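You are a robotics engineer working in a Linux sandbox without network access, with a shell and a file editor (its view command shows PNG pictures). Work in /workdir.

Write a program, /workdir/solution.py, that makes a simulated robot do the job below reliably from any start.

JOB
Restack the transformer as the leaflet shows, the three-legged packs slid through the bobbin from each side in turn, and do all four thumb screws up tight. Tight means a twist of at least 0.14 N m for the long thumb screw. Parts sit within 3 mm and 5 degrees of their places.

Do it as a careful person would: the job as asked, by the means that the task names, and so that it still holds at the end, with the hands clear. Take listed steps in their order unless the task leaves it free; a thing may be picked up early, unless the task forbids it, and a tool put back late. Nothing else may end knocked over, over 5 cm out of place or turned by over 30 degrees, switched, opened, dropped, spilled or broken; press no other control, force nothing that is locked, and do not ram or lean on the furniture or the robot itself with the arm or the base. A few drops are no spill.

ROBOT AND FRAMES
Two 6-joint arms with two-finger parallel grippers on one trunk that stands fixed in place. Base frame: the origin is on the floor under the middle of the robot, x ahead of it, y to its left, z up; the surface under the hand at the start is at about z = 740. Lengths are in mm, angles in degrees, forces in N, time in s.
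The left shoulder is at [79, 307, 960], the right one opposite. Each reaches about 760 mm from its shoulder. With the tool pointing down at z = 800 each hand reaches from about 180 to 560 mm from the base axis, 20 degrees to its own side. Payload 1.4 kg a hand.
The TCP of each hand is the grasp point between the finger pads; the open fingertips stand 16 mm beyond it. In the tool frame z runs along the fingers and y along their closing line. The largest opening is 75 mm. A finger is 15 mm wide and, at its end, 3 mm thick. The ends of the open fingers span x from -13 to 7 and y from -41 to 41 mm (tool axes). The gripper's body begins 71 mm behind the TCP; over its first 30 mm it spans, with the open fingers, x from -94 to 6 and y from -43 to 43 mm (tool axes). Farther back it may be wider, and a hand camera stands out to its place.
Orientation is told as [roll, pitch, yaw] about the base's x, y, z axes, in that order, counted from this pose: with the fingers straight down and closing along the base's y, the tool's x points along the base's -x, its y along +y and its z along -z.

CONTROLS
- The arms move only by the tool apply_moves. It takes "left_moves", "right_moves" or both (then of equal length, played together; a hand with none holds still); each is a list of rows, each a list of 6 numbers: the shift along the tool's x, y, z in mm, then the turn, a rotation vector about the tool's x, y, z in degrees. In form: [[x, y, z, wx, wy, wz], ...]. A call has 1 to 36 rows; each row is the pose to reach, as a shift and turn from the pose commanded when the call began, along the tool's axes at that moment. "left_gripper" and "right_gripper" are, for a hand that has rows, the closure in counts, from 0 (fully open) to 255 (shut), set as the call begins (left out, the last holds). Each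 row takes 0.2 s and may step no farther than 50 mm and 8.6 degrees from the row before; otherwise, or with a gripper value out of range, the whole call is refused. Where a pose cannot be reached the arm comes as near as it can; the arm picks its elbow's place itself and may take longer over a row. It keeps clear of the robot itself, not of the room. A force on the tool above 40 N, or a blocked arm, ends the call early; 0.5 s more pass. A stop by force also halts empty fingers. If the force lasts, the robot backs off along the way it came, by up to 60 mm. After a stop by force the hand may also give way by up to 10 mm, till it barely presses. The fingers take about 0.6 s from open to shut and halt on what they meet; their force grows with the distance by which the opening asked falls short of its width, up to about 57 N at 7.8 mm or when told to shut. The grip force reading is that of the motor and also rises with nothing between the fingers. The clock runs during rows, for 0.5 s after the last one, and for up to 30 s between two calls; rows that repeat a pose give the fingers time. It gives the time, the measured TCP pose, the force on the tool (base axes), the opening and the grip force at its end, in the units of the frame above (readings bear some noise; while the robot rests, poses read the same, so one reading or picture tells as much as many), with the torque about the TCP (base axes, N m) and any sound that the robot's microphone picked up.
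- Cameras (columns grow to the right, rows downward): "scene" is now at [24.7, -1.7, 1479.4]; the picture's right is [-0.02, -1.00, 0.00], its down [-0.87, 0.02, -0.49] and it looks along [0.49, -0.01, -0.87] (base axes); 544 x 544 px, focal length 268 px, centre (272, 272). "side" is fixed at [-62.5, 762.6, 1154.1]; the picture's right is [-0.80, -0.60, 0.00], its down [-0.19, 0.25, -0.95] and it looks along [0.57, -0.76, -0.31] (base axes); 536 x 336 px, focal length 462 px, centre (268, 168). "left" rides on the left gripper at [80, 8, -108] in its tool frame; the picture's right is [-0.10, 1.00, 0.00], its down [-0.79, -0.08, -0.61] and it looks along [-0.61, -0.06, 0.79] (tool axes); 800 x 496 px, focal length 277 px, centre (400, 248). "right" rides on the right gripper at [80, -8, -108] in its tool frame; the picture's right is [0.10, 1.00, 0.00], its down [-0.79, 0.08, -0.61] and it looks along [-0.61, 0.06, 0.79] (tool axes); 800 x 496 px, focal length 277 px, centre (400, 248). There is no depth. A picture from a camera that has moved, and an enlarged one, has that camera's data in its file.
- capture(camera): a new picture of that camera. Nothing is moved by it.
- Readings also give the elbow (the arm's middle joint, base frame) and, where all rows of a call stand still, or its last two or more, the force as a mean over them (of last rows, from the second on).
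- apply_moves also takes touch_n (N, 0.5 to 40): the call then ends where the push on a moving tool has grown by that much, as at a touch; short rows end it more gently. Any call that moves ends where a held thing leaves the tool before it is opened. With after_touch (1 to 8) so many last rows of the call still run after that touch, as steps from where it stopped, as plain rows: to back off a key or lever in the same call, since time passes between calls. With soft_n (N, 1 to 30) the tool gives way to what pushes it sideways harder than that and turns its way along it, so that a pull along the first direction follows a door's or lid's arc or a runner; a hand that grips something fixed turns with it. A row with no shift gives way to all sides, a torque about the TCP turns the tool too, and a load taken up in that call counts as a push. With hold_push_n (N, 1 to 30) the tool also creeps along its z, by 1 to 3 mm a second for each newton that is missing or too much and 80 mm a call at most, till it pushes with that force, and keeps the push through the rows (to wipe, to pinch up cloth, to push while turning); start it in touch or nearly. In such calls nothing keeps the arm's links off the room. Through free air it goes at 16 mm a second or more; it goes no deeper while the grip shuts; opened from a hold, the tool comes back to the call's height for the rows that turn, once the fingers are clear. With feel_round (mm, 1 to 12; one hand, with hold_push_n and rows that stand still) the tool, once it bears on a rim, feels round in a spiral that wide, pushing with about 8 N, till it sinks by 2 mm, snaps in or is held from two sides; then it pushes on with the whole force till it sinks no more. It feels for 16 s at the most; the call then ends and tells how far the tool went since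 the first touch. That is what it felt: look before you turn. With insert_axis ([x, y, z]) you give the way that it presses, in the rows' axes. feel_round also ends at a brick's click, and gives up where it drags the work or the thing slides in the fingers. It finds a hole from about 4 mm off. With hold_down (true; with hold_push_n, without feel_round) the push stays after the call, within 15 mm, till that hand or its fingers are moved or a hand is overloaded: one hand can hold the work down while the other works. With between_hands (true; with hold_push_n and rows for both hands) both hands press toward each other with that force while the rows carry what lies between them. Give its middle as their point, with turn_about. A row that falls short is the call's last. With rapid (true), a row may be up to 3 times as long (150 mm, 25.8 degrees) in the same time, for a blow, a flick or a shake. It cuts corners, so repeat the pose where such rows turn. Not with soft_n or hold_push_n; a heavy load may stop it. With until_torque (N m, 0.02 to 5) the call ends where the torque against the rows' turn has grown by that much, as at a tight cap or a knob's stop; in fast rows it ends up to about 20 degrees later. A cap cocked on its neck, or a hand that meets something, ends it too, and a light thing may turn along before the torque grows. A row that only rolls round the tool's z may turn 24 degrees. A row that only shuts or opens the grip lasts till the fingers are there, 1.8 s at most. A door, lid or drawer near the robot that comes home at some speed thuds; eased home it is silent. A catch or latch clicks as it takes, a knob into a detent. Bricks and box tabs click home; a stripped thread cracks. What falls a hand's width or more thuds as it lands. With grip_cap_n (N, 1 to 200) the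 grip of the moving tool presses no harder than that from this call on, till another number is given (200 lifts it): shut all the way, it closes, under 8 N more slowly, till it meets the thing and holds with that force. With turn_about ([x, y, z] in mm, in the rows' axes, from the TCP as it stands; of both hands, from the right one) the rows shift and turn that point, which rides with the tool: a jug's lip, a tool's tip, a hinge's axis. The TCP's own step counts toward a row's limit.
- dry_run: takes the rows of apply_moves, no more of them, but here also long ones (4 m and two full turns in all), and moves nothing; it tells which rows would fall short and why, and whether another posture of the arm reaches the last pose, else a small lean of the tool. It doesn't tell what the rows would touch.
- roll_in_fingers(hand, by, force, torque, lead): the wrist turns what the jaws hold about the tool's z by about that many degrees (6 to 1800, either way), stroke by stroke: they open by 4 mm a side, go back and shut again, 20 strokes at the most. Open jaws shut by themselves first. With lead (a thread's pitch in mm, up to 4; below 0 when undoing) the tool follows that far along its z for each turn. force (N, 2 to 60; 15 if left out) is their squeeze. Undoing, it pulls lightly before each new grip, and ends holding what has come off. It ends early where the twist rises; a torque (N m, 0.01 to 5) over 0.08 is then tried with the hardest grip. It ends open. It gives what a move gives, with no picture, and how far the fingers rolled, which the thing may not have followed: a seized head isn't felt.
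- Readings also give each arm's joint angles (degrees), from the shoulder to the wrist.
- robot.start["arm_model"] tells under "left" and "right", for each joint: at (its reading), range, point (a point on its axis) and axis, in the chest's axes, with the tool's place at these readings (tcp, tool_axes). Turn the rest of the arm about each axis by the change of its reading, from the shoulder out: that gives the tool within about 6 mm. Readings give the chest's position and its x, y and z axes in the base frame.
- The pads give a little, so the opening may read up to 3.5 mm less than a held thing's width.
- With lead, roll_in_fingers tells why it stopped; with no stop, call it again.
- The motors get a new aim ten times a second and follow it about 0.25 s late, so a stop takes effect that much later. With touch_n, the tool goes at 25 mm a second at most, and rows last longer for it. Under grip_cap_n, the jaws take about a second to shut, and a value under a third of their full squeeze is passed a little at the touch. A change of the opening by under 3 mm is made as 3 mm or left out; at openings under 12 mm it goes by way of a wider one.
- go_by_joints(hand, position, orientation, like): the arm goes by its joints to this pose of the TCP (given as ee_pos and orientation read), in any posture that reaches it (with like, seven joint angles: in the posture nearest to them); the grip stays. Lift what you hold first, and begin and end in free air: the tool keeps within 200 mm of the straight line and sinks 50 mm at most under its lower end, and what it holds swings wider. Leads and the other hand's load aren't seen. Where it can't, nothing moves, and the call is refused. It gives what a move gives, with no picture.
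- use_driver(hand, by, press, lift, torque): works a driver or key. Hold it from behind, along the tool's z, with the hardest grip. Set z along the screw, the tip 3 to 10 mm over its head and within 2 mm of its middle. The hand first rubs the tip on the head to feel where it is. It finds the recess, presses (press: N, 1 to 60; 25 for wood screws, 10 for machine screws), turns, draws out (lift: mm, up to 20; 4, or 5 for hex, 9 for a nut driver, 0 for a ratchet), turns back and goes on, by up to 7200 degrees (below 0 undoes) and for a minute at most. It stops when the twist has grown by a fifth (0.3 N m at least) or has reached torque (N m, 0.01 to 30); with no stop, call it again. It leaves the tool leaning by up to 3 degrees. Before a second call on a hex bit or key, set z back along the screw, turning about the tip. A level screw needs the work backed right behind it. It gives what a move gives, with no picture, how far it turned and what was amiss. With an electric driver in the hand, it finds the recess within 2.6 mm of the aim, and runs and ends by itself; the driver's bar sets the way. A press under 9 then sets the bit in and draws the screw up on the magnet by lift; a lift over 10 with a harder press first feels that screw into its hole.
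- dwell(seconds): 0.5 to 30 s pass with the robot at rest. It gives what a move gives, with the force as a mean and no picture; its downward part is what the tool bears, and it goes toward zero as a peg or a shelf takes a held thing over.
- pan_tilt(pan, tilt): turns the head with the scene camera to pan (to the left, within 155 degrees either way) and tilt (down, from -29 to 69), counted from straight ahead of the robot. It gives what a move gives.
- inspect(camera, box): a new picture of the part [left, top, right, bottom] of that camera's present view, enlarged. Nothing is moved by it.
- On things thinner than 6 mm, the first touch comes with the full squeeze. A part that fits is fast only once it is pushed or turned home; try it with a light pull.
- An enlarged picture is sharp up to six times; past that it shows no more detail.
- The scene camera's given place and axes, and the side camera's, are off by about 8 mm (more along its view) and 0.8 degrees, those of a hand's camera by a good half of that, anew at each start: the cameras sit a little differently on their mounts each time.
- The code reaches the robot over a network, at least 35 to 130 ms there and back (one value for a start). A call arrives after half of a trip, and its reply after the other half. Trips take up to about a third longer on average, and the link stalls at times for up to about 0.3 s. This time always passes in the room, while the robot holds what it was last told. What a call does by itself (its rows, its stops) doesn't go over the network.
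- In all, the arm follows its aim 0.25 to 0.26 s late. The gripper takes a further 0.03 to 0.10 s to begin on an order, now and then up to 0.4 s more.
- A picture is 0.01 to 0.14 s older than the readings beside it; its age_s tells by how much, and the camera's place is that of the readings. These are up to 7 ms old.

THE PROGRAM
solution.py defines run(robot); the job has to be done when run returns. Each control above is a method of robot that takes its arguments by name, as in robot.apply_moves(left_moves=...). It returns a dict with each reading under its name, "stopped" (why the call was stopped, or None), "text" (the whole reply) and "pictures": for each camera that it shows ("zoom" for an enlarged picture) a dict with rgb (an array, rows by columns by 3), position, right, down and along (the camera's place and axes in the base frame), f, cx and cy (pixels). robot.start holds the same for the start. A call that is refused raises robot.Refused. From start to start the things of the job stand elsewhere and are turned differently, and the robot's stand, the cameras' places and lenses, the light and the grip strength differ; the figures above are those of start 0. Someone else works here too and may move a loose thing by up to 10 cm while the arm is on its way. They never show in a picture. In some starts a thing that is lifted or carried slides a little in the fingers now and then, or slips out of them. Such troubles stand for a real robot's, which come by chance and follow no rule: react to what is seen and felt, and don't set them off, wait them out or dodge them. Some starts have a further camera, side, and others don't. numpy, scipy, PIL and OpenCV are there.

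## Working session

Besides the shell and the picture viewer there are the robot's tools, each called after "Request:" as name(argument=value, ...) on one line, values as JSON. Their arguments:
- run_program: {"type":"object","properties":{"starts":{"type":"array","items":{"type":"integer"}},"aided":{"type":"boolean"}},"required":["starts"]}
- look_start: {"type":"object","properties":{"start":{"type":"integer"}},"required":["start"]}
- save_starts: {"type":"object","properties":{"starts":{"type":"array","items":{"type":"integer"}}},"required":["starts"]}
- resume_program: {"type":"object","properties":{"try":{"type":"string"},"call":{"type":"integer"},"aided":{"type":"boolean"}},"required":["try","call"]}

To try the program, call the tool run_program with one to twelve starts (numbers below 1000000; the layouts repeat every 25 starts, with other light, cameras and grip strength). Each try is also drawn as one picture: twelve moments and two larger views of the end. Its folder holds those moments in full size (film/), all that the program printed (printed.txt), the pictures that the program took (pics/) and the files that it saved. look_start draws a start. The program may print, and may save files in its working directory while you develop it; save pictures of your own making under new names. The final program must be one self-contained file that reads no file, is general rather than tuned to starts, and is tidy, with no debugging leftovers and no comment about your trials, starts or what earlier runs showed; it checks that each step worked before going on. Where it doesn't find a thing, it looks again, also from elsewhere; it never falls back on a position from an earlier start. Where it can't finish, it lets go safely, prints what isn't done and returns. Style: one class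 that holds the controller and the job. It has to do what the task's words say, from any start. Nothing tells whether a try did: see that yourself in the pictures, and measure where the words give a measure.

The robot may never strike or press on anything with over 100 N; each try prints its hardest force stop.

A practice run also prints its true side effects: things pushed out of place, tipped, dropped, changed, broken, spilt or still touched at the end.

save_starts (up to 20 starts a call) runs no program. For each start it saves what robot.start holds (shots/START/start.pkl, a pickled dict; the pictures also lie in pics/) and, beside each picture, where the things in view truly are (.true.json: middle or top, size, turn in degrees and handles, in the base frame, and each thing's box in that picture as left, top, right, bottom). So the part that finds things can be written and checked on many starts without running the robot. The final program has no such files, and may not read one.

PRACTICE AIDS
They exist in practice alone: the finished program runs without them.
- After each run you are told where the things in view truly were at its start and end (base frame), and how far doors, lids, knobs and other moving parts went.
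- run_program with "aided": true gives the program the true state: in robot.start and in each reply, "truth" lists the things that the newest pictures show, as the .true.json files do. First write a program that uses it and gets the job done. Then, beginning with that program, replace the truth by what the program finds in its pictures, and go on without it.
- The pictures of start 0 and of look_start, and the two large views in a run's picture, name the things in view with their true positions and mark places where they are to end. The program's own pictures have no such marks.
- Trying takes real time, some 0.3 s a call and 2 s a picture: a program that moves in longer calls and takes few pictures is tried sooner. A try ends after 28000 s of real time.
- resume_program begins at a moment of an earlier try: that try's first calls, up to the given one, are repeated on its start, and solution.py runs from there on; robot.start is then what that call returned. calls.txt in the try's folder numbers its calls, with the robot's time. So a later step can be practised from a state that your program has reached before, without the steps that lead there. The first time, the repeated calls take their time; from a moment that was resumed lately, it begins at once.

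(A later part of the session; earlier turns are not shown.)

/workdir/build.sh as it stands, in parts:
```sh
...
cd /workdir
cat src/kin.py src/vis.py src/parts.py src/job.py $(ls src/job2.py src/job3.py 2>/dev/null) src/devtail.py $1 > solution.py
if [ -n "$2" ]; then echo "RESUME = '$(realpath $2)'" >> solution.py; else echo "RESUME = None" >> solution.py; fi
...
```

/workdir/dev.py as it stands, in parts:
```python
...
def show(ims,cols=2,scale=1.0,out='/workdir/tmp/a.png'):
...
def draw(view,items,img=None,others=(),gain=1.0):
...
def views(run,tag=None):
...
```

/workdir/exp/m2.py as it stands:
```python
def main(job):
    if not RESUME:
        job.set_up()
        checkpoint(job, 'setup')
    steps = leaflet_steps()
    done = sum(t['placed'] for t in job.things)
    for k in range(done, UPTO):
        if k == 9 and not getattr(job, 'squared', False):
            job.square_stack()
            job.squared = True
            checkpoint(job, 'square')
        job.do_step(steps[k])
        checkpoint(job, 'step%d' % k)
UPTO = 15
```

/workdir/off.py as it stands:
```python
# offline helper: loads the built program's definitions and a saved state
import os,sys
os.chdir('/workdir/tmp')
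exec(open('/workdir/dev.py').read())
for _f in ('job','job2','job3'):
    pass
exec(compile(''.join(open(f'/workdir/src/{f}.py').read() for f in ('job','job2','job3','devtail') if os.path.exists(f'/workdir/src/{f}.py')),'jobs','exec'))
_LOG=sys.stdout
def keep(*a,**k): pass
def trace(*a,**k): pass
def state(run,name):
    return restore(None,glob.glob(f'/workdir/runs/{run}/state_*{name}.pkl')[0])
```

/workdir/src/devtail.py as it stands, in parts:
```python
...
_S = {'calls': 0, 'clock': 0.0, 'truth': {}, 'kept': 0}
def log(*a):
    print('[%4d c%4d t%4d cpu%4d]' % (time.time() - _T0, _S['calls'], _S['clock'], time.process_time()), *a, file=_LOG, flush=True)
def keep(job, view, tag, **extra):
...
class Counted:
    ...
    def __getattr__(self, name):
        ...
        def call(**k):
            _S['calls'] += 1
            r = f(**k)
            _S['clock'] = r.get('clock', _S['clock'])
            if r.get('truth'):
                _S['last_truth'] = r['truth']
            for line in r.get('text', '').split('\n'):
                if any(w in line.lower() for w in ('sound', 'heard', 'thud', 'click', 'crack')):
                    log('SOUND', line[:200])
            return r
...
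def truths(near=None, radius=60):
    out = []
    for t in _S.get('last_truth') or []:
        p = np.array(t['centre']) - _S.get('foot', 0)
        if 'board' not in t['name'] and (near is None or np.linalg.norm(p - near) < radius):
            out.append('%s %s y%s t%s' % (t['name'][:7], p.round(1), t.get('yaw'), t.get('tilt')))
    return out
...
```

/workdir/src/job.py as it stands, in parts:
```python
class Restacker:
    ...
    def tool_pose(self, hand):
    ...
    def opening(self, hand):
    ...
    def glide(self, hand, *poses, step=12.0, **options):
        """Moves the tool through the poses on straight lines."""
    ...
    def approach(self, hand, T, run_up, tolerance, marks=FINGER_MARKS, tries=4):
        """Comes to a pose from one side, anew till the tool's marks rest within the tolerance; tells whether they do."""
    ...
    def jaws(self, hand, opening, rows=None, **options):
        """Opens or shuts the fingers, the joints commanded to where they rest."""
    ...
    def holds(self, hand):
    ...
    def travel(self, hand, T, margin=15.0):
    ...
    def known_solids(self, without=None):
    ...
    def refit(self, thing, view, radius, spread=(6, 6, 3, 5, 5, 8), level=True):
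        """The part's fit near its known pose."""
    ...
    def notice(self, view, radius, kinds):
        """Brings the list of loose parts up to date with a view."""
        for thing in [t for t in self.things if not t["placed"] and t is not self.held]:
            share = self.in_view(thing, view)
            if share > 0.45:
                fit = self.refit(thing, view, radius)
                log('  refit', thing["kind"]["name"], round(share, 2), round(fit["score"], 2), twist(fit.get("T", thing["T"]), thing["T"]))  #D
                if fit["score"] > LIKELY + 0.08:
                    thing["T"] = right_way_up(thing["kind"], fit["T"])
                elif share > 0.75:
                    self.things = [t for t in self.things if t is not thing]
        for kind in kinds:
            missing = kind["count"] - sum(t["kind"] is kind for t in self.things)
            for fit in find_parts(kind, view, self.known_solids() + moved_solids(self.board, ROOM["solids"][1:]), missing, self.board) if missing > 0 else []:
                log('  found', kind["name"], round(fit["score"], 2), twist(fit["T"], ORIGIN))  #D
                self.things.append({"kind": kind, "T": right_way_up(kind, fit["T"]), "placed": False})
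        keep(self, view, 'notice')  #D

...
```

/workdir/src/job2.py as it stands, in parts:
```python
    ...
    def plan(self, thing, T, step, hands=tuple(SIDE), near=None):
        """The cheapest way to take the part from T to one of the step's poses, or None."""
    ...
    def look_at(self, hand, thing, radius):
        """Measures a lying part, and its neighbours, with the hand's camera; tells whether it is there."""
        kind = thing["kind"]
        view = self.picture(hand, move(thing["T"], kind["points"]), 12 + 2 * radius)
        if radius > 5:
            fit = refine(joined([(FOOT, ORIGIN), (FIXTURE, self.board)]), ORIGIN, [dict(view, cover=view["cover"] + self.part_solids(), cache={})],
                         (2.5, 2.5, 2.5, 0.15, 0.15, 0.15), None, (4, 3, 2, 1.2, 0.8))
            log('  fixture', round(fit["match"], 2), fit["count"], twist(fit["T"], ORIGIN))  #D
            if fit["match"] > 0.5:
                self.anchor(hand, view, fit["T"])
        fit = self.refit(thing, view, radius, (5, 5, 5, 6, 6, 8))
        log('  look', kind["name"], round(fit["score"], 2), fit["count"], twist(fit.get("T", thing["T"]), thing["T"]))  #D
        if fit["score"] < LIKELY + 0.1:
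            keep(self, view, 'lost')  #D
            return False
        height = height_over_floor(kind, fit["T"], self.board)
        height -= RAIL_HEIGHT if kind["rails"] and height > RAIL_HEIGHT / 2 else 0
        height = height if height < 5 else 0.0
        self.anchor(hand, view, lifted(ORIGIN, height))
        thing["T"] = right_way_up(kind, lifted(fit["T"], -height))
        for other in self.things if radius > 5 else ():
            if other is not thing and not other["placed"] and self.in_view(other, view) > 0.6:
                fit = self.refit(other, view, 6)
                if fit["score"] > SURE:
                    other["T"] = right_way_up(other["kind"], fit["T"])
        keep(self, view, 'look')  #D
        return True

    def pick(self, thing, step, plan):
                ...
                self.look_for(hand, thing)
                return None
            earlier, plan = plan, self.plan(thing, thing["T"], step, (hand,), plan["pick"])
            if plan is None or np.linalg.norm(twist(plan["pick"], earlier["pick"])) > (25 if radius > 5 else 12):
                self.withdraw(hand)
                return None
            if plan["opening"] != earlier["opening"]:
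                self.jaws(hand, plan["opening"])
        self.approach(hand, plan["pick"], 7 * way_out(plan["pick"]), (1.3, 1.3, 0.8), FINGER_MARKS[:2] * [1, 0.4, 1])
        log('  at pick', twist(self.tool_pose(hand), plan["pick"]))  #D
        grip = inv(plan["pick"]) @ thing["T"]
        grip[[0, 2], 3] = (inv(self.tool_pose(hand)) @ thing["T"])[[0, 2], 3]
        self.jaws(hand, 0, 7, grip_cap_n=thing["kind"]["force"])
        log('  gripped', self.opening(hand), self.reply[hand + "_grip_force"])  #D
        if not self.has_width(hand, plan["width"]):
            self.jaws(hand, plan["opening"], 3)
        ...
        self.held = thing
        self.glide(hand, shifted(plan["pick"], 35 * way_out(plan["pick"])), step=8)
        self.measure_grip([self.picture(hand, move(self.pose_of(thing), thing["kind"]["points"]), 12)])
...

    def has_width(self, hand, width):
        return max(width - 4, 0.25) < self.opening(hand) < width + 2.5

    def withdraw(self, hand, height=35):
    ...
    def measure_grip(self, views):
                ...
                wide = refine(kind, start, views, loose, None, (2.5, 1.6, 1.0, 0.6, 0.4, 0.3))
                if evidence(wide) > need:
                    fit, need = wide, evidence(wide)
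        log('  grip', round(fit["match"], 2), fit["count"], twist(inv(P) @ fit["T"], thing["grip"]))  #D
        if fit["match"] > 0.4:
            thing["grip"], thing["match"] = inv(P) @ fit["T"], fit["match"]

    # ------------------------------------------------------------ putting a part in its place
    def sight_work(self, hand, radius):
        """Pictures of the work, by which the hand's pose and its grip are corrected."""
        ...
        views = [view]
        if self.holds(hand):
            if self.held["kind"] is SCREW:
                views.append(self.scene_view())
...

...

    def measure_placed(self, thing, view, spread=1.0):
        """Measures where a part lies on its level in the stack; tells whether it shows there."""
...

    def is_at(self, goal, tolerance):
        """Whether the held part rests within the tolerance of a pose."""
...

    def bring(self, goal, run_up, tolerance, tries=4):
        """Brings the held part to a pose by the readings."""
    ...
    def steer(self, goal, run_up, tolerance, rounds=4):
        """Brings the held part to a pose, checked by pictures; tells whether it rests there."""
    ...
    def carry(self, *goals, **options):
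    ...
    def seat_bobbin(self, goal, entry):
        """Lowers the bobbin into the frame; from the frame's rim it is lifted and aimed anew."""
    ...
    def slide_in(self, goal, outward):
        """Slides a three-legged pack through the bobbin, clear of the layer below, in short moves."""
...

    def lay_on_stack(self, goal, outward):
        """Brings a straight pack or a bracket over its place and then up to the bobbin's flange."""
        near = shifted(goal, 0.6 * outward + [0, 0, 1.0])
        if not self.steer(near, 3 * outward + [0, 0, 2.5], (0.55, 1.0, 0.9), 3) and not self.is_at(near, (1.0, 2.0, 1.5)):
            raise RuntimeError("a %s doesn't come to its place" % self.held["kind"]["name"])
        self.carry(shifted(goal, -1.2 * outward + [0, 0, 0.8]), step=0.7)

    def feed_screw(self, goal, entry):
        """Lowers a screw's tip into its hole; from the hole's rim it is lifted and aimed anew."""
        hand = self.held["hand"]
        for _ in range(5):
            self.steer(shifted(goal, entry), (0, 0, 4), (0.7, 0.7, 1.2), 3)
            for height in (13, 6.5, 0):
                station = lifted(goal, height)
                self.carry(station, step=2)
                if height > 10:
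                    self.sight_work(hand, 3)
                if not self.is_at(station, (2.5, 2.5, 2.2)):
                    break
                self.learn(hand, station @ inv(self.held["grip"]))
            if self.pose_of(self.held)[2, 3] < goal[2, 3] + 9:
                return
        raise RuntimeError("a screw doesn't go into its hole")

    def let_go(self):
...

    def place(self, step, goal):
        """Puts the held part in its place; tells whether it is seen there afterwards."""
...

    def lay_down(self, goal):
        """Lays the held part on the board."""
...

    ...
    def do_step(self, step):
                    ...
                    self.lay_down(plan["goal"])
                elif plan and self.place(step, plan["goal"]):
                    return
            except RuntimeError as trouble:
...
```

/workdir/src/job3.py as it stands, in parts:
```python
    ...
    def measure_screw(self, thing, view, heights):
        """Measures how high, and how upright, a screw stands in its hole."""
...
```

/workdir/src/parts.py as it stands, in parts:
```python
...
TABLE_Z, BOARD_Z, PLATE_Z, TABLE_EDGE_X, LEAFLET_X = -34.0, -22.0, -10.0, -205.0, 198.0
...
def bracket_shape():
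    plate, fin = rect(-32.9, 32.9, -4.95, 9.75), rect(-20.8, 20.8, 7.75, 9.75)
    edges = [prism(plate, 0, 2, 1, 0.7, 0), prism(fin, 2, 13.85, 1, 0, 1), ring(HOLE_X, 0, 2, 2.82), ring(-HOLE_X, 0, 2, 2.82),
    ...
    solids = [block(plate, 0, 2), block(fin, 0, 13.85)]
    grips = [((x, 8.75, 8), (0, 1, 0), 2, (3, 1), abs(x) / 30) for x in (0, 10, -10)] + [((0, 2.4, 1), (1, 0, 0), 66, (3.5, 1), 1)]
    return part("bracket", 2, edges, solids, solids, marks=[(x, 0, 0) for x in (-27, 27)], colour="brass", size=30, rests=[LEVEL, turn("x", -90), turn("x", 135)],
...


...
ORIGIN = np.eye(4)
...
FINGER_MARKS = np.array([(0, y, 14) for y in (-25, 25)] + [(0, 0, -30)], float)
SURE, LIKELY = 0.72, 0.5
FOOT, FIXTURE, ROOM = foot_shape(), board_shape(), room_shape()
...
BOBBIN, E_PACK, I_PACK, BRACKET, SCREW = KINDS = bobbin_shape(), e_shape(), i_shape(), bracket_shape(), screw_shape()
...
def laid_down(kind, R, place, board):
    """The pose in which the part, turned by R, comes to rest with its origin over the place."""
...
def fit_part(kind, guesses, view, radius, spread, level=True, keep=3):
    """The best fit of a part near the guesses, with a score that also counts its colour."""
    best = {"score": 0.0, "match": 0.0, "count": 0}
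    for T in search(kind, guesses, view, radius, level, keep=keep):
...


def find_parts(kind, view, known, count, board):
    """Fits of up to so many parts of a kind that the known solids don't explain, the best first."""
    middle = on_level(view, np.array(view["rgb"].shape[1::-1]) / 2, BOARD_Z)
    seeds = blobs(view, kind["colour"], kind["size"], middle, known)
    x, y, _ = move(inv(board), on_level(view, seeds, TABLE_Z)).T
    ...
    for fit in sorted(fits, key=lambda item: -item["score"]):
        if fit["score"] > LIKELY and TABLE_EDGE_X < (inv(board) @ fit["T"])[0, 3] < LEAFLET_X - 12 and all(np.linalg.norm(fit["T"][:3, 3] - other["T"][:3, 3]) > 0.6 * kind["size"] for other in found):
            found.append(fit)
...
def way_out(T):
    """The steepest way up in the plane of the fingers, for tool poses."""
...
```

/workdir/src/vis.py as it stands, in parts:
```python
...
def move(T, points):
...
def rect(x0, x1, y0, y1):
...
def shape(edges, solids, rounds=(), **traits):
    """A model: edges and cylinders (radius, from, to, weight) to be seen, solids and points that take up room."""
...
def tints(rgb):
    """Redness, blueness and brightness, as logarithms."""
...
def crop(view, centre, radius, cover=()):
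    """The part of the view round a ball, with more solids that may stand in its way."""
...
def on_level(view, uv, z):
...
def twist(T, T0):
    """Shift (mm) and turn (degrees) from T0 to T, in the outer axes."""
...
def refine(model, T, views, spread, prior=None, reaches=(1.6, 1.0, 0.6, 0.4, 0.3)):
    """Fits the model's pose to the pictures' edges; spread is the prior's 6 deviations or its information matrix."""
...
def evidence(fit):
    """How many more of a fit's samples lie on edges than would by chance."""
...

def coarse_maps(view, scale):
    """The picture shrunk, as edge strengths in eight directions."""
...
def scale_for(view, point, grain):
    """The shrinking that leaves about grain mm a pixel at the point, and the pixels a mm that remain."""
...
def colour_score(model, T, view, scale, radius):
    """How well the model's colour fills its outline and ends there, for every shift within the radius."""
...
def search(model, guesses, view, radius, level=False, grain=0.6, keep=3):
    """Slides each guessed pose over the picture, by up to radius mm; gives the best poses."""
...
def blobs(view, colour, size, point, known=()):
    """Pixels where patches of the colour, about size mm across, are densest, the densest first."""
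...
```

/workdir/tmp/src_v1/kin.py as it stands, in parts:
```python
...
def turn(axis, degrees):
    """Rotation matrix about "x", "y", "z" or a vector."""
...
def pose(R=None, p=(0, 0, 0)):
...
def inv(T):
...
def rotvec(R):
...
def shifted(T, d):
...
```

View /workdir/tmp/a.png

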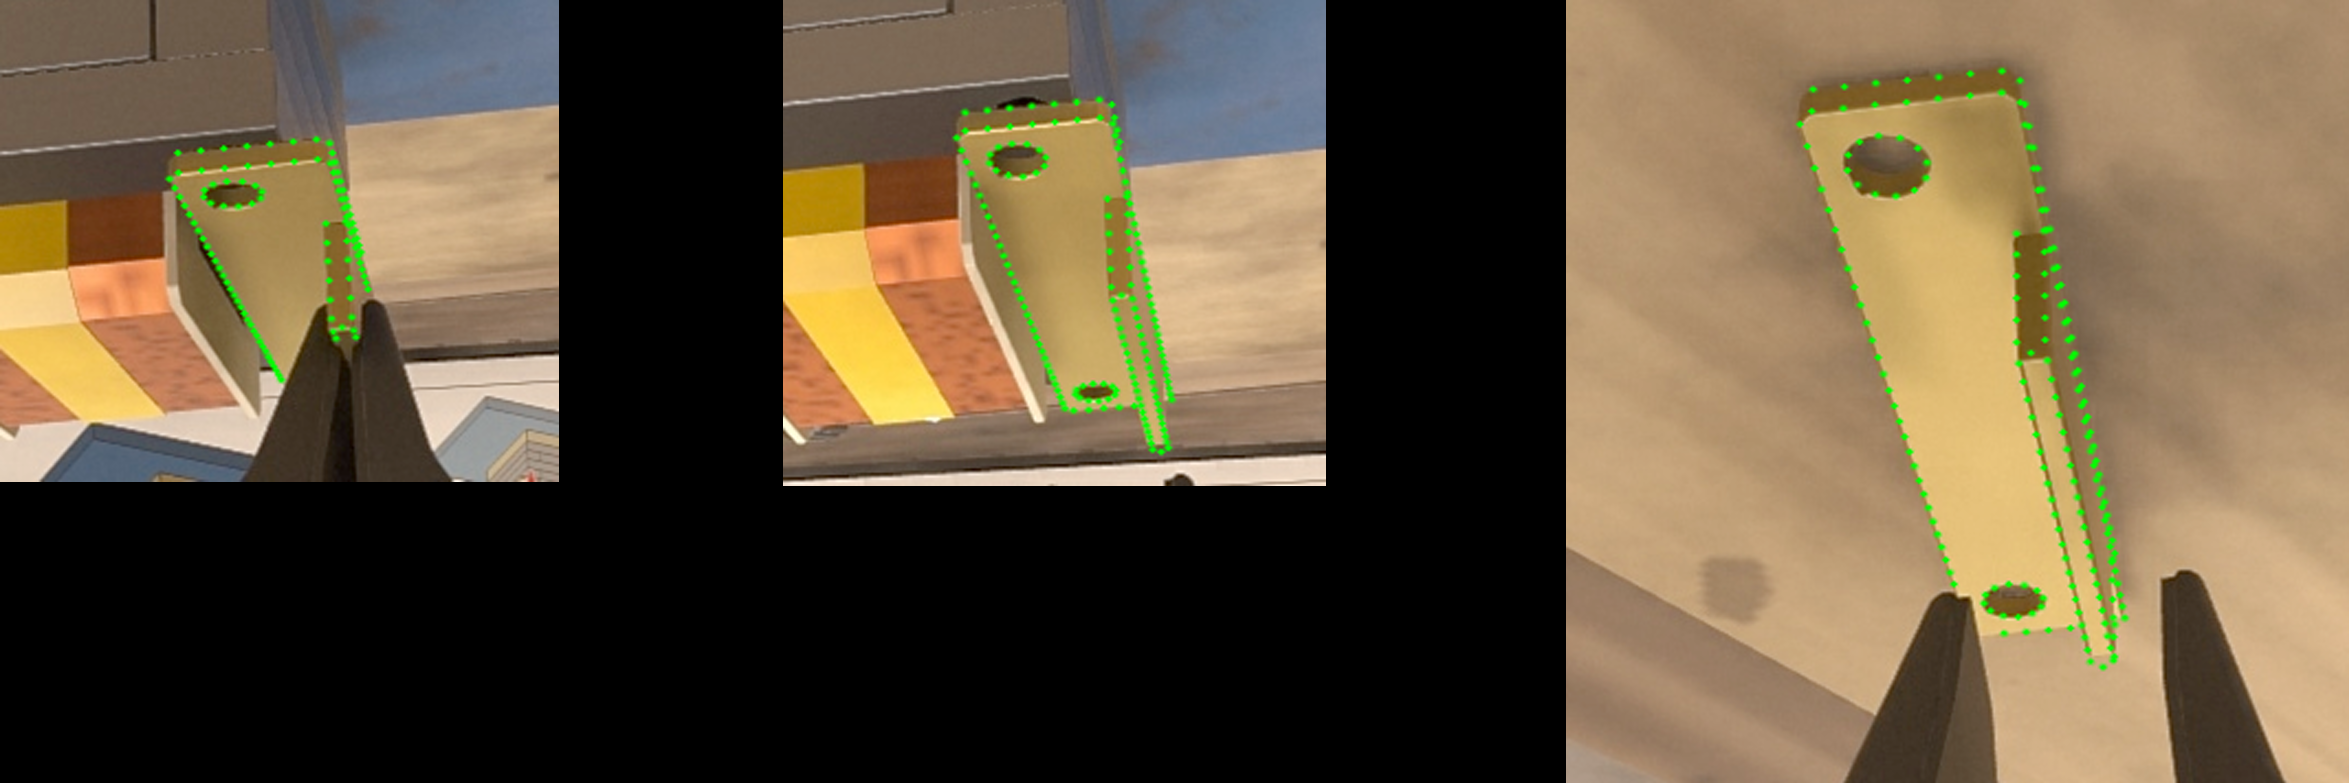

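```bash
cd /workdir && python3 - <<'EOF'
p='src/parts.py'; s=open(p).read()
s=s.replace('rect(-32.9, 32.9, -4.95, 9.75), rect(-20.8, 20.8, 7.75, 9.75)','rect(-33, 33, -5, 10), rect(-21, 21, 8, 10)').replace('13.85','14').replace('2.82','2.75').replace('(x, 8.75, 8)','(x, 9, 8)').replace('(0, 2.4, 1)','(0, 2.5, 1)')
open(p,'w').write(s)
EOF
D=0 python3 t12.py 018_start0 notice 421 424 426 446
```

```text
(no output)
```

View /workdir/tmp/a.png

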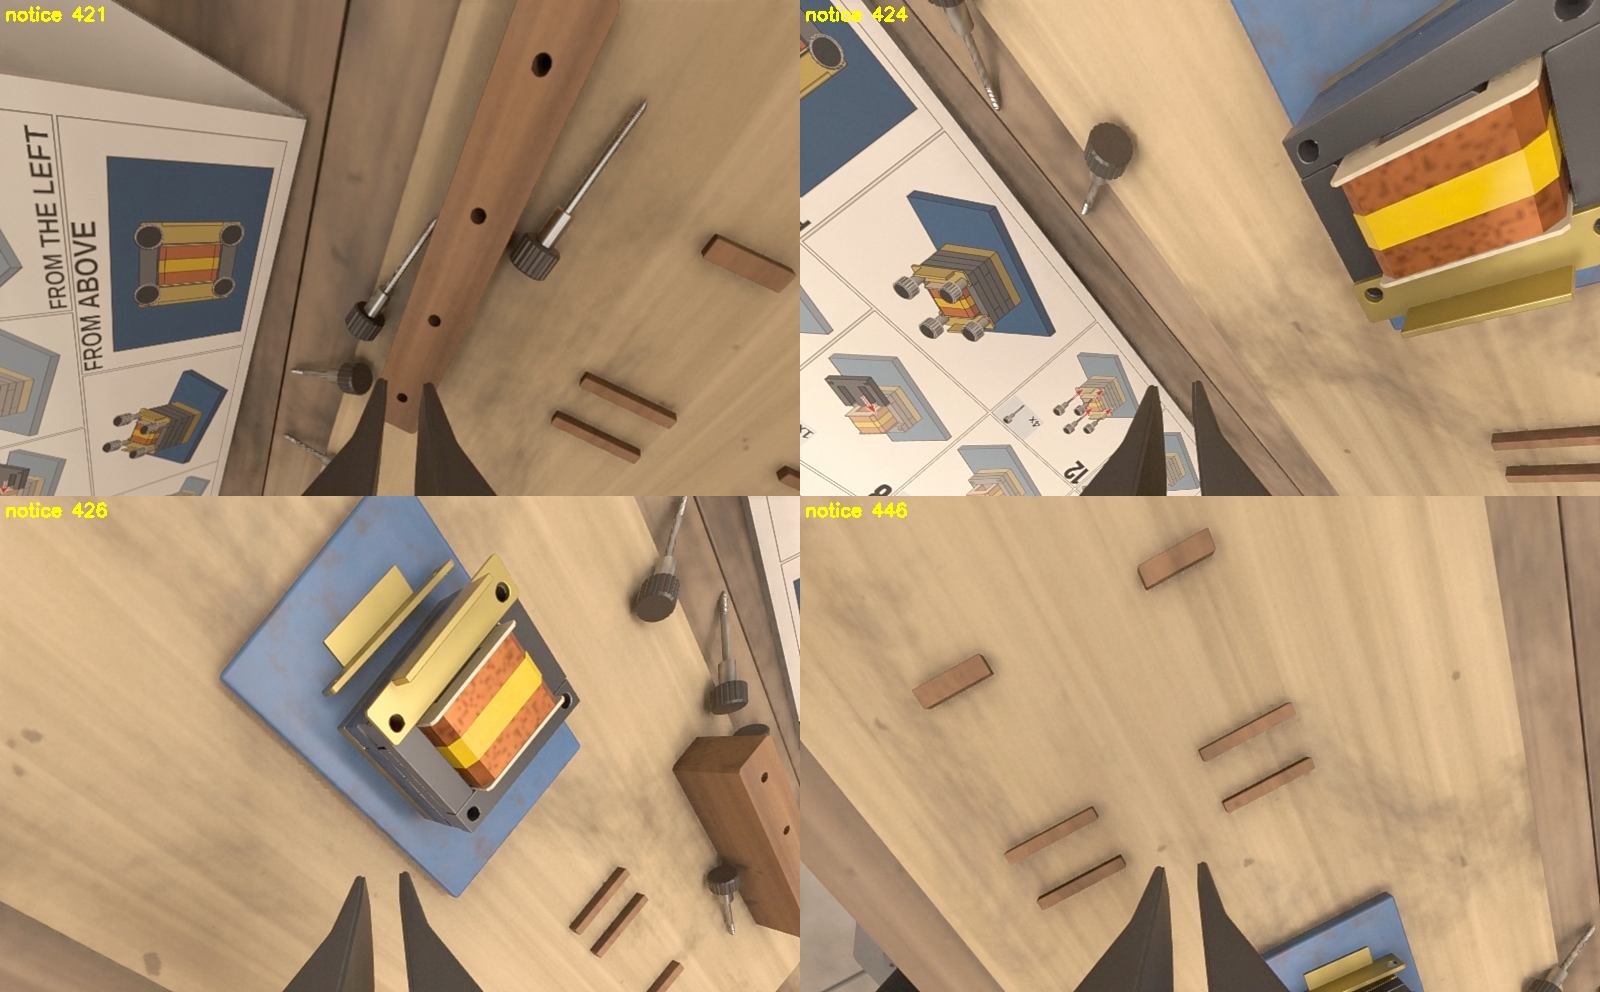

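```bash
cd /workdir && cat > t27.py <<'EOF'
exec(open('/workdir/off.py').read())
job=state('018_start0','step9')
V=[v for v in views('018_start0','notice') if v['call'] in (419,421,424,426,446)]
rng=np.random.default_rng(0)
for v in V[:4]:
    v['cast']=np.median(tints(v['rgb'][::8, ::8]).reshape(-1, 3), axis=0)
    known=job.known_solids()
    for kind in (SCREW,BRACKET):
        t0=time.time()
        fits=find_parts(kind,v,[s for s in known if s is not FOOT['solids'][-1]]+ROOM['solids'][1:],4 if kind is SCREW else 1,ORIGIN)
        print(v['call'],kind['name'],[(round(f['score'],2),round(f['match'],2),f['count'],f['T'][:3,3].round().tolist()) for f in fits],round(time.time()-t0,1))
        null=[]
        for k in range(25):
            p=on_level(v,rng.uniform(0.15,0.85,2)*v['rgb'].shape[1::-1],BOARD_Z)
            if p[0]>190 or np.linalg.norm(p[:2])<90: continue
            T=laid_down(kind,turn('z',rng.uniform(0,360))@kind['rests'][0],p,ORIGIN)
            null.append(job.refit({'kind':kind,'T':T},v,10)['score'])
        print('    null',np.sort(null)[::-1][:8])
EOF
python3 t27.py
```

```text
419 thumb screw [(0.58, 0.47, 134, [83.0, -227.0, -13.0])] 4.0
    null [0.33 0.23 0.22 0.15 0.14 0.14 0.13 0.12]
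419 bracket [(0.71, 0.53, 98, [8.0, 34.0, -0.0])] 1.4
    null [0.15 0.15 0.14 0.12 0.12 0.12 0.1  0.1 ]
421 thumb screw [(0.62, 0.47, 139, [143.0, -166.0, -15.0]), (0.54, 0.37, 138, [85.0, -230.0, -13.0])] 2.5
    null [0.38 0.35 0.34 0.21 0.2  0.2  0.17 0.16]
421 bracket [] 0.2
    null [0.25 0.25 0.23 0.22 0.21 0.17 0.15 0.12]
424 thumb screw [(0.59, 0.72, 15, [41.0, -16.0, -1.0]), (0.56, 0.42, 87, [124.0, -50.0, -12.0])] 2.3
    null [0.26 0.26 0.15 0.12 0.12 0.11 0.11 0.11]
424 bracket [] 0.0
    null [0.16 0.15 0.15 0.14 0.12 0.11 0.09 0.09]
426 thumb screw [(0.66, 0.56, 121, [86.0, -232.0, -12.0])] 2.9
    null [0.3  0.11 0.11 0.11 0.08 0.08 0.06 0.04]
426 bracket [] 0.9
    null [0.15 0.14 0.11 0.1  0.08 0.07 0.06 0.05]
```

```bash
cd /workdir && cat > t28.py <<'EOF'
exec(open('/workdir/off.py').read())
V={v['call']:v for v in views('018_start0','notice') if v['call'] in (419,421,424,426,446)}
ims=[]
for c,near in ((421,(85,-230)),(421,(143,-166)),(426,(124,-50)),(426,(139,-126))):
    v=V[c]; v['cast']=np.median(tints(v['rgb'][::8, ::8]).reshape(-1, 3), axis=0)
    best={'score':0}
    pv=crop(v,np.r_[near,-13],90)
    g=[laid_down(SCREW,turn('z',y)@SCREW['rests'][0],near,ORIGIN) for y in np.arange(0,360,7.5)]
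    f=fit_part(SCREW,g,pv,12,(8,8,5,6,6,8)); print(f['score'],f['match'],f['T'][:3,3])
    pv=crop(v,move(f['T'],(0,0,-27)),45); s=620/pv['rgb'].shape[0]
    big=dict(pv,rgb=cv2.resize(pv['rgb'],None,fx=s,fy=s,interpolation=cv2.INTER_CUBIC),f=pv['f']*s,c=(pv['c']+.5)*s-.5)
    ims.append(draw(big,[(SCREW,f['T'])],gain=1.5))
show(ims,4,0.8)
EOF
python3 t28.py
```

```text
0.5302633401425987 0.364832422780931 [  84.5  -230.38  -12.63]
0.6232151765730276 0.4865393530843907 [ 143.55 -165.82  -14.91]
0.6522758697663299 0.47391168241886145 [127.22 -52.63 -13.1 ]
0.6633668208363798 0.49293091593640853 [ 141.56 -129.35  -11.46]
```

View /workdir/tmp/a.png

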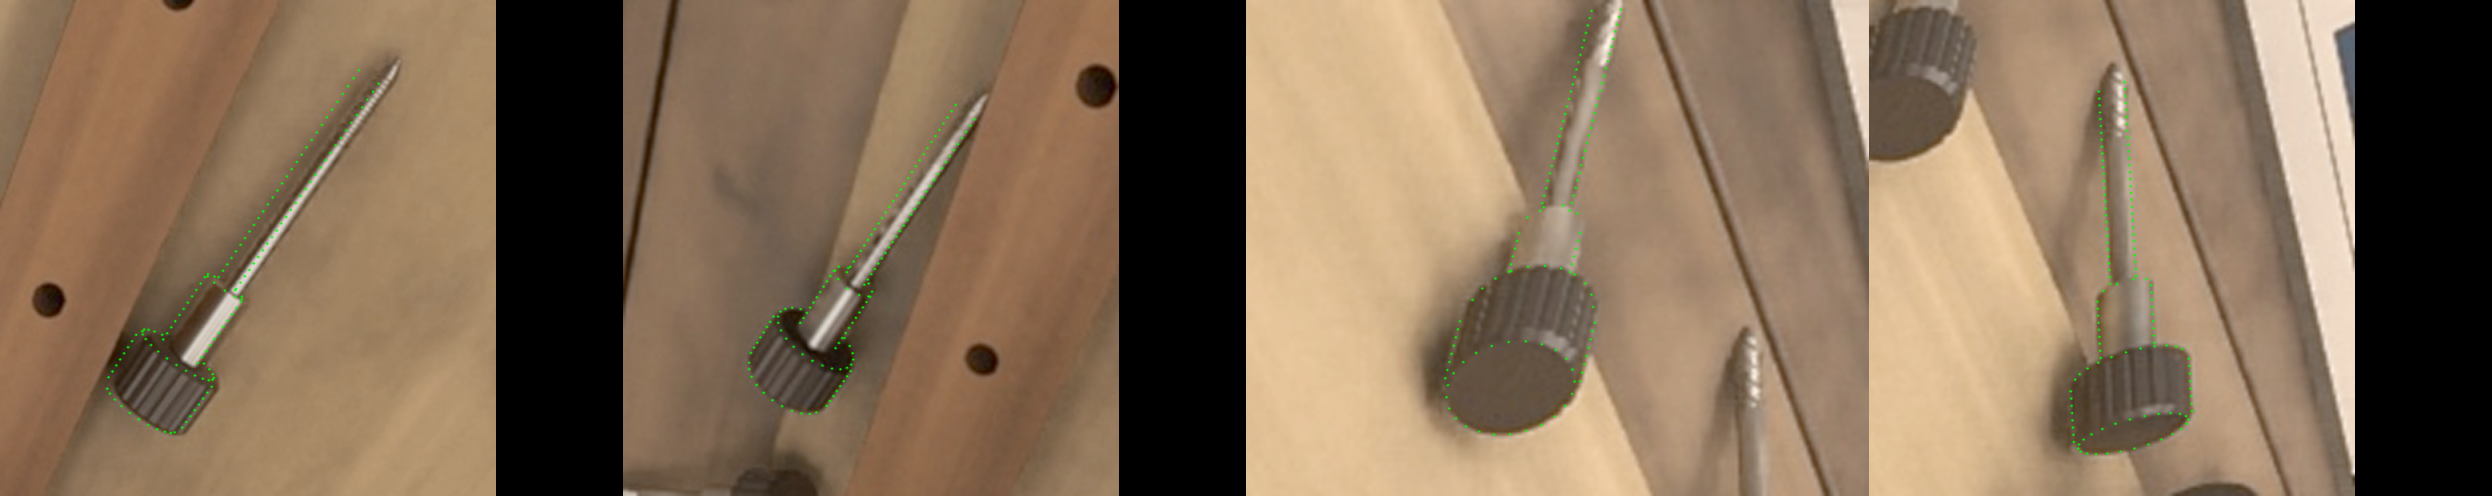

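```bash
cd /workdir && python3 - <<'EOF'
p='src/vis.py'; s=open(p).read()
s=s.replace('''def coarse_maps(view, scale):''','''def polish(model, fit, views, spread, prior):
    """Tries the fit's neighbours too, since a highlight or a shadow beside an edge can hold it."""
    axes = views[0]["T"][:3, :3].T * [[1.3], [1.3], [3.0]]
    for shift in np.vstack([axes, -axes]):
        fit = max(fit, refine(model, shifted(fit["T"], shift), views, spread, prior, (1.0, 0.6, 0.4, 0.3)), key=evidence)
    return fit


def coarse_maps(view, scale):''')
open(p,'w').write(s)

p='src/parts.py'; s=open(p).read()
s=s.replace('SURE, LIKELY = 0.72, 0.5','SURE, LIKELY = 0.68, 0.45')
old=s[s.index('    best = {"score": 0.0, "match": 0.0, "count": 0}'):s.index('def find_parts')]
new='''    def scored(fit):
        colour = colour_score(kind, fit["T"], view, scale_for(view, fit["T"][:3, 3], 0.6)[0], 0)
        return dict(fit, score=(fit["match"] + 0.3 * float(np.sum(colour))) * fit["count"] / (fit["count"] + 10))

    fits = [scored(refine(kind, T, [view], spread)) for T in search(kind, guesses, view, radius, level, keep=keep)]
    best = max(fits, key=lambda fit: fit["score"], default={"score": 0.0, "match": 0.0, "count": 0})
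    return scored(polish(kind, best, [view], spread, best["T"])) if best["score"] > 0.3 else best


'''
s=s.replace(old,new)
s=s.replace('''seeds = blobs(view, kind["colour"], kind["size"], middle, known)''','''seeds = blobs(view, kind["colour"], kind["size"], middle, [s for s in known if s is not FOOT["solids"][-1]])''')
s=s.replace('''if fit["score"] > LIKELY and TABLE_EDGE_X''','''if fit["score"] > LIKELY + 0.04 and fit["count"] > 35 and TABLE_EDGE_X''')
open(p,'w').write(s)

p='src/job.py'; s=open(p).read()
s=s.replace('if fit["score"] > LIKELY + 0.08:','if fit["score"] > LIKELY:')
open(p,'w').write(s)

p='src/job2.py'; s=open(p).read()
s=s.replace('if fit["score"] < LIKELY + 0.1:','if fit["score"] < LIKELY:')
s=s.replace('''                if evidence(wide) > need:
                    fit, need = wide, evidence(wide)
''','''                if evidence(wide) > need:
                    fit = polish(kind, wide, views, loose, T)
                    need = evidence(fit)
''')
old=s[s.index('        log(\'  at pick\''):s.index('        self.glide(hand, shifted(plan["pick"], 35')]
new='''        if not self.grasp(hand, thing, plan["pick"], plan["width"], plan["opening"]):
            return None
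'''
s=s.replace(old,new)
s=s.replace('''        self.approach(hand, plan["pick"], 7 * way_out(plan["pick"]), (1.3, 1.3, 0.8), FINGER_MARKS[:2] * [1, 0.4, 1])
''','')
s=s.replace('''    def has_width(self''','''    def grasp(self, hand, thing, T, width, opening):
        """Brings the open fingers to T and shuts them on the part; tells whether they hold it."""
        self.approach(hand, T, 7 * way_out(T), (1.3, 1.3, 0.8), FINGER_MARKS[:2] * [1, 0.4, 1])
        log('  at pick', twist(self.tool_pose(hand), T))  #D
        grip = inv(T) @ thing["T"]
        grip[[0, 2], 3] = (inv(self.tool_pose(hand)) @ thing["T"])[[0, 2], 3]
        self.jaws(hand, 0, 7, grip_cap_n=thing["kind"]["force"])
        log('  gripped', self.opening(hand), self.reply[hand + "_grip_force"])  #D
        if not self.has_width(hand, width):
            self.jaws(hand, opening, 3)
            self.withdraw(hand)
            return False
        thing.update(hand=hand, grip=grip, width=width, match=0.0, placed=False)
        self.held = thing
        return True

    def has_width(self''')
s=s.replace('''    def sight_work(self, hand, radius):''','''    def sight_work(self, hand, radius, grip=True):''')
s=s.replace('''        if self.holds(hand):
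            if self.held["kind"] is SCREW:''','''        if grip and self.holds(hand):
            if self.held["kind"] is SCREW:''')
old=s[s.index('    def measure_placed'):s.index('    def is_at')]
new='''    def measure_placed(self, thing, view, radius=2.0):
        """Measures where a part lies on its level in the stack; tells whether it shows there."""
        kind, T = thing["kind"], thing["T"]
        view = crop(view, T[:3, 3], 80, self.known_solids(thing))
        starts = [shifted(T, (x, y, 0)) for x, y in ((0, 0), (1.2, 0), (-1.2, 0), (0, 1.5), (0, -1.5))] + search(kind, [T], view, radius, True, 0.3)
        fits = [refine(kind, start, [view], (radius, radius, 0.01, 0.01, 0.01, 1.5 * radius), T, (1, 0.6, 0.4, 0.3)) for start in starts]
        fit = max(fits, key=evidence)
        log('  placed', kind["name"], round(fit["match"], 2), fit["count"], twist(fit["T"], thing["goal"])[[0, 1, 5]])  #D
        if fit["match"] > 0.35:
            thing["T"] = fit["T"]
        return fit["match"] > 0.35

'''
s=s.replace(old,new)
old=s[s.index('    def lay_on_stack'):s.index('    def feed_screw')]
new='''    def lay_on_stack(self, goal, outward):
        """Brings a straight pack or a bracket over its place and up to the bobbin's flange; sets it right if it is then seen askew."""
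        thing, hand, near = self.held, self.held["hand"], shifted(goal, 0.6 * outward + [0, 0, 1.0])
        run_up, tolerance = 3 * outward + [0, 0, 2.5], (0.55, 1.0, 0.9)
        self.steer(near, run_up, tolerance, 3)
        for _ in range(5):
            if not self.is_at(near, (1.2, 2.0, 1.6)):
                raise RuntimeError("a %s doesn't come to its place" % thing["kind"]["name"])
            self.carry(shifted(goal, -1.2 * outward + [0, 0, 0.8]), step=0.7)
            if not self.measure_placed(thing, self.leave(goal), 4):
                break
            if (np.abs(twist(thing["T"], goal)[[0, 1, 5]]) < (1.1, 2.2, 2.5)).all():
                return
            self.grasp(hand, thing, thing["T"] @ inv(thing["grip"]), thing["width"], thing["width"] + 8)
            if not self.held:
                break
            self.bring(near, run_up, tolerance)
            self.sight_work(hand, 3, grip=False)
            self.bring(near, run_up, tolerance)
        thing["placed"] = False
        raise RuntimeError("a %s doesn't lie in its place" % thing["kind"]["name"])

'''
s=s.replace(old,new)
old=s[s.index('    def place(self'):s.index('    def lay_down')]
new='''    def leave(self, goal):
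        """Lets the part go in its place; gives a view of it from above that."""
        thing = self.held
        self.let_go()
        thing.update(placed=True, goal=goal, T=pose(turn("z", rotvec(thing["T"] @ inv(goal))[2]) @ goal[:3, :3], (*thing["T"][:2, 3], goal[2, 3])))
        view = self.sight_work(thing["hand"], 4)
        log('  TRUTH', truths(goal[:3, 3], 16))  #D
        return view

    def place(self, step, goal):
        """Puts the held part in its place."""
        thing, hand, outward = self.held, self.held["hand"], step["outward"]
        entry = shifted(goal, step["entry"])
        self.travel(hand, shifted(entry, 5 * outward + [0, 0, 18]) @ inv(thing["grip"]), 12)
        self.sight_work(hand, 8)
        self.steer(shifted(entry, 3 * outward + [0, 0, 3]), 4 * outward + [0, 0, 3], 2.0, 1)
        self.retreat = shifted(entry, 4 * outward) @ inv(thing["grip"])
        if thing["kind"] is BOBBIN:
            self.seat_bobbin(goal, step["entry"])
            self.measure_placed(thing, self.leave(goal))
        elif thing["kind"] is E_PACK:
            self.slide_in(goal, outward)
            self.measure_placed(thing, self.leave(goal))
        elif thing["kind"] is SCREW:
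            self.feed_screw(goal, step["entry"])
            self.measure_screw(thing, self.leave(goal), (57, 78))
        else:
            self.lay_on_stack(goal, outward)

'''
s=s.replace(old,new)
s=s.replace('''                elif plan and self.place(step, plan["goal"]):
                    return''','''                elif plan:
                    return self.place(step, plan["goal"])''')
open(p,'w').write(s)

p='src/devtail.py'; s=open(p).read()
s=s.replace('''def log(*a):
''','''BUDGET, TROUBLES = 1e9, 1000
_RUN = {'troubles': 0}
class Enough(Exception):
    pass
def log(*a):
    if a and a[0] == 'TROUBLE':
        _RUN['troubles'] += 1
''')
s=s.replace('''            _S['calls'] += 1
''','''            if time.time() - _RUN.setdefault('t0', time.time()) > BUDGET or _RUN['troubles'] > TROUBLES:
                raise Enough()
            _S['calls'] += 1
''').replace("            r = f(**k)\n","            r = f(**k)\n            if 'first' not in _RUN:\n                _RUN.update(first=1, t0=time.time())\n")
s=s.replace("out.append('%s %s y%s t%s' % (t['name'][:7], p.round(1), t.get('yaw'), t.get('tilt')))","out.append('%s %d %d %d y%d t%d' % (t['name'][:4], *p, t.get('yaw') or 0, t.get('tilt') or 0))")
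open(p,'w').write(s)
EOF
cat >> exp/m2.py <<'EOF'
BUDGET, TROUBLES = 1300, 1
EOF
python3 t27.py | grep -v null; python3 t28.py; python3 t24.py | tail -12; ./build.sh exp/m2.py runs/018_start0/state_0335_square.pkl
```

```text
419 thumb screw [(0.58, 0.48, 134, [83.0, -227.0, -13.0])] 4.8
419 bracket [(0.75, 0.61, 87, [6.0, 35.0, -0.0])] 1.1
421 thumb screw [(0.68, 0.57, 138, [83.0, -230.0, -14.0]), (0.58, 0.5, 138, [144.0, -165.0, -16.0])] 2.6
421 bracket [] 0.3
424 thumb screw [(0.51, 0.42, 98, [124.0, -50.0, -12.0])] 3.3
424 bracket [] 0.0
426 thumb screw [(0.65, 0.56, 121, [85.0, -232.0, -12.0])] 4.4
426 bracket [(0.71, 0.62, 167, [15.0, 43.0, -8.0])] 0.6
0.6930123432215897 0.5674331426570478 [  82.89 -229.95  -13.58]
0.5848644686032707 0.49874682540106563 [ 143.76 -165.17  -15.91]
0.641790760040152 0.481353391274791 [127.55 -52.82 -13.44]
0.6373881044736333 0.4937310509765623 [ 141.39 -129.18  -11.3 ]
[   1 c 274 t 363 cpu   1]   options [np.float64(4.5), np.float64(2.9), np.float64(7.9)]
11 thumb screw True right 2.9 0.6
     [124.25 -50.29 -12.73] [27. 68. 54. 17. 97. 12.] [  46.   64.   44.   62.  120. -104.] z axis [ 0.46 -0.27 -0.85] x [ 0.73 -0.42  0.53] [ 27.5 -22.   76. ]
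[   1 c 274 t 363 cpu   2]   options [np.float64(4.4), np.float64(8.0)]
12 thumb screw True right 4.4 0.7
     [ 139.07 -126.4   -12.4 ] [ 16.  74.  37.  37.  76. -18.] [ 24.  61.  54.  58.  52. 103.] z axis [-0.16  0.58 -0.8 ] x [-0.21  0.77  0.6 ] [-27.5  22.   76. ]
[   2 c 274 t 363 cpu   3]   options [np.float64(9.3)]
[   7 c 274 t 363 cpu   8]   options [np.float64(9.3), np.float64(7.6)]
13 thumb screw False right 6.6 6.1
     [  82.69 -226.95  -13.05] [  6.  54.  76.  30.  66. -74.] [ 46.  44.  92.  22.  82. -11.] z axis [ 0.18  0.34 -0.92] x [-0.47 -0.8  -0.38] [-125.     30.    -12.92]
[   7 c 274 t 363 cpu   8]   options [np.float64(1.0)]
  then True left 1.0 [-25.  45.  95.  43. 103. -86.] [-27.  34. 122. -45.  92.  -1.] z axis [ 0.81 -0.47 -0.34]
```

Request:
resume_program(try="018_start0", call=335, aided=true)

```text
start 0: the program ran to its end; ended at 730 s after 249 calls; force stops 0; side effects: none; picture: runs/019_start0/film.png
truly, at the start (base frame, mm): wound bobbin middle [403.0, 68.0, 779.0], turned -15.0 degrees; straight core pack middle [415.0, 285.0, 763.0], turned -90.0 degrees; three-legged core pack middle [415.0, -135.0, 763.0], turned -90.0 degrees; straight core pack middle [415.0, -225.0, 763.0], turned -90.0 degrees; three-legged core pack middle [415.0, 195.0, 763.0], turned 90.0 degrees; straight core pack middle [520.0, 285.0, 763.0], turned -90.0 degrees; three-legged core pack middle [520.0, -135.0, 763.0], turned -90.0 degrees; straight core pack middle [520.0, -225.0, 763.0], turned -90.0 degrees; three-legged core pack middle [520.0, 195.0, 763.0], turned 90.0 degrees; clamp bracket middle [506.0, -349.0, 759.0], turned -158.0 degrees; clamp bracket middle [526.0, 440.0, 754.0], turned 172.0 degrees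; long thumb screw middle [669.0, -81.0, 753.0], turned 0.0 degrees; long thumb screw middle [645.0, -159.0, 758.0], turned -40.0 degrees; long thumb screw middle [659.0, -13.0, 754.0], turned -26.0 degrees; long thumb screw middle [588.0, -223.0, 758.0], turned -163.0 degrees; transformer parts board middle [500.0, 30.0, 766.0], turned -90.0 degrees
truly, at the end (base frame, mm): wound bobbin middle [510.0, 31.0, 791.0], turned 91.0 degrees; straight core pack middle [510.0, 52.0, 778.0], turned -90.0 degrees; three-legged core pack middle [510.0, 25.0, 778.0], turned -90.0 degrees; straight core pack middle [510.0, 8.0, 786.0], turned -90.0 degrees; three-legged core pack middle [510.0, 36.0, 786.0], turned 90.0 degrees; straight core pack middle [511.0, 53.0, 794.0], turned -89.0 degrees; three-legged core pack middle [510.0, 25.0, 794.0], turned -89.0 degrees; straight core pack middle [513.0, 8.0, 802.0], turned -87.0 degrees; three-legged core pack middle [509.0, 37.0, 802.0], turned 91.0 degrees; clamp bracket middle [567.0, 20.0, 774.0], turned 145.0 degrees; clamp bracket middle [508.0, 55.0, 813.0], turned 92.0 degrees; long thumb screw middle [669.0, -81.0, 753.0], turned 0.0 degrees; long thumb screw middle [551.0, -3.0, 782.0], turned -108.0 degrees; long thumb screw middle [588.0, -223.0, 758.0], turned -163.0 degrees; transformer foot middle [510.0, 30.0, 763.0], turned -90.0 degrees; transformer parts board middle [500.0, 30.0, 766.0], turned -90.0 degrees
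solution.py", line 912, in follow
    return self.send(hand, angles, **options)
           ~~~~~~~~~^^^^^^^^^^^^^^^^^^^^^^^^^
  File "solution.py", line 894, in send
    self.reply = self.robot.apply_moves(**{hand + "_moves": rows}, **options)
                 ~~~~~~~~~~~~~~~~~~~~~~^^^^^^^^^^^^^^^^^^^^^^^^^^^^^^^^^^^^^^
  File "solution.py", line 1824, in call
    raise Enough()
<run_path>.Enough
```

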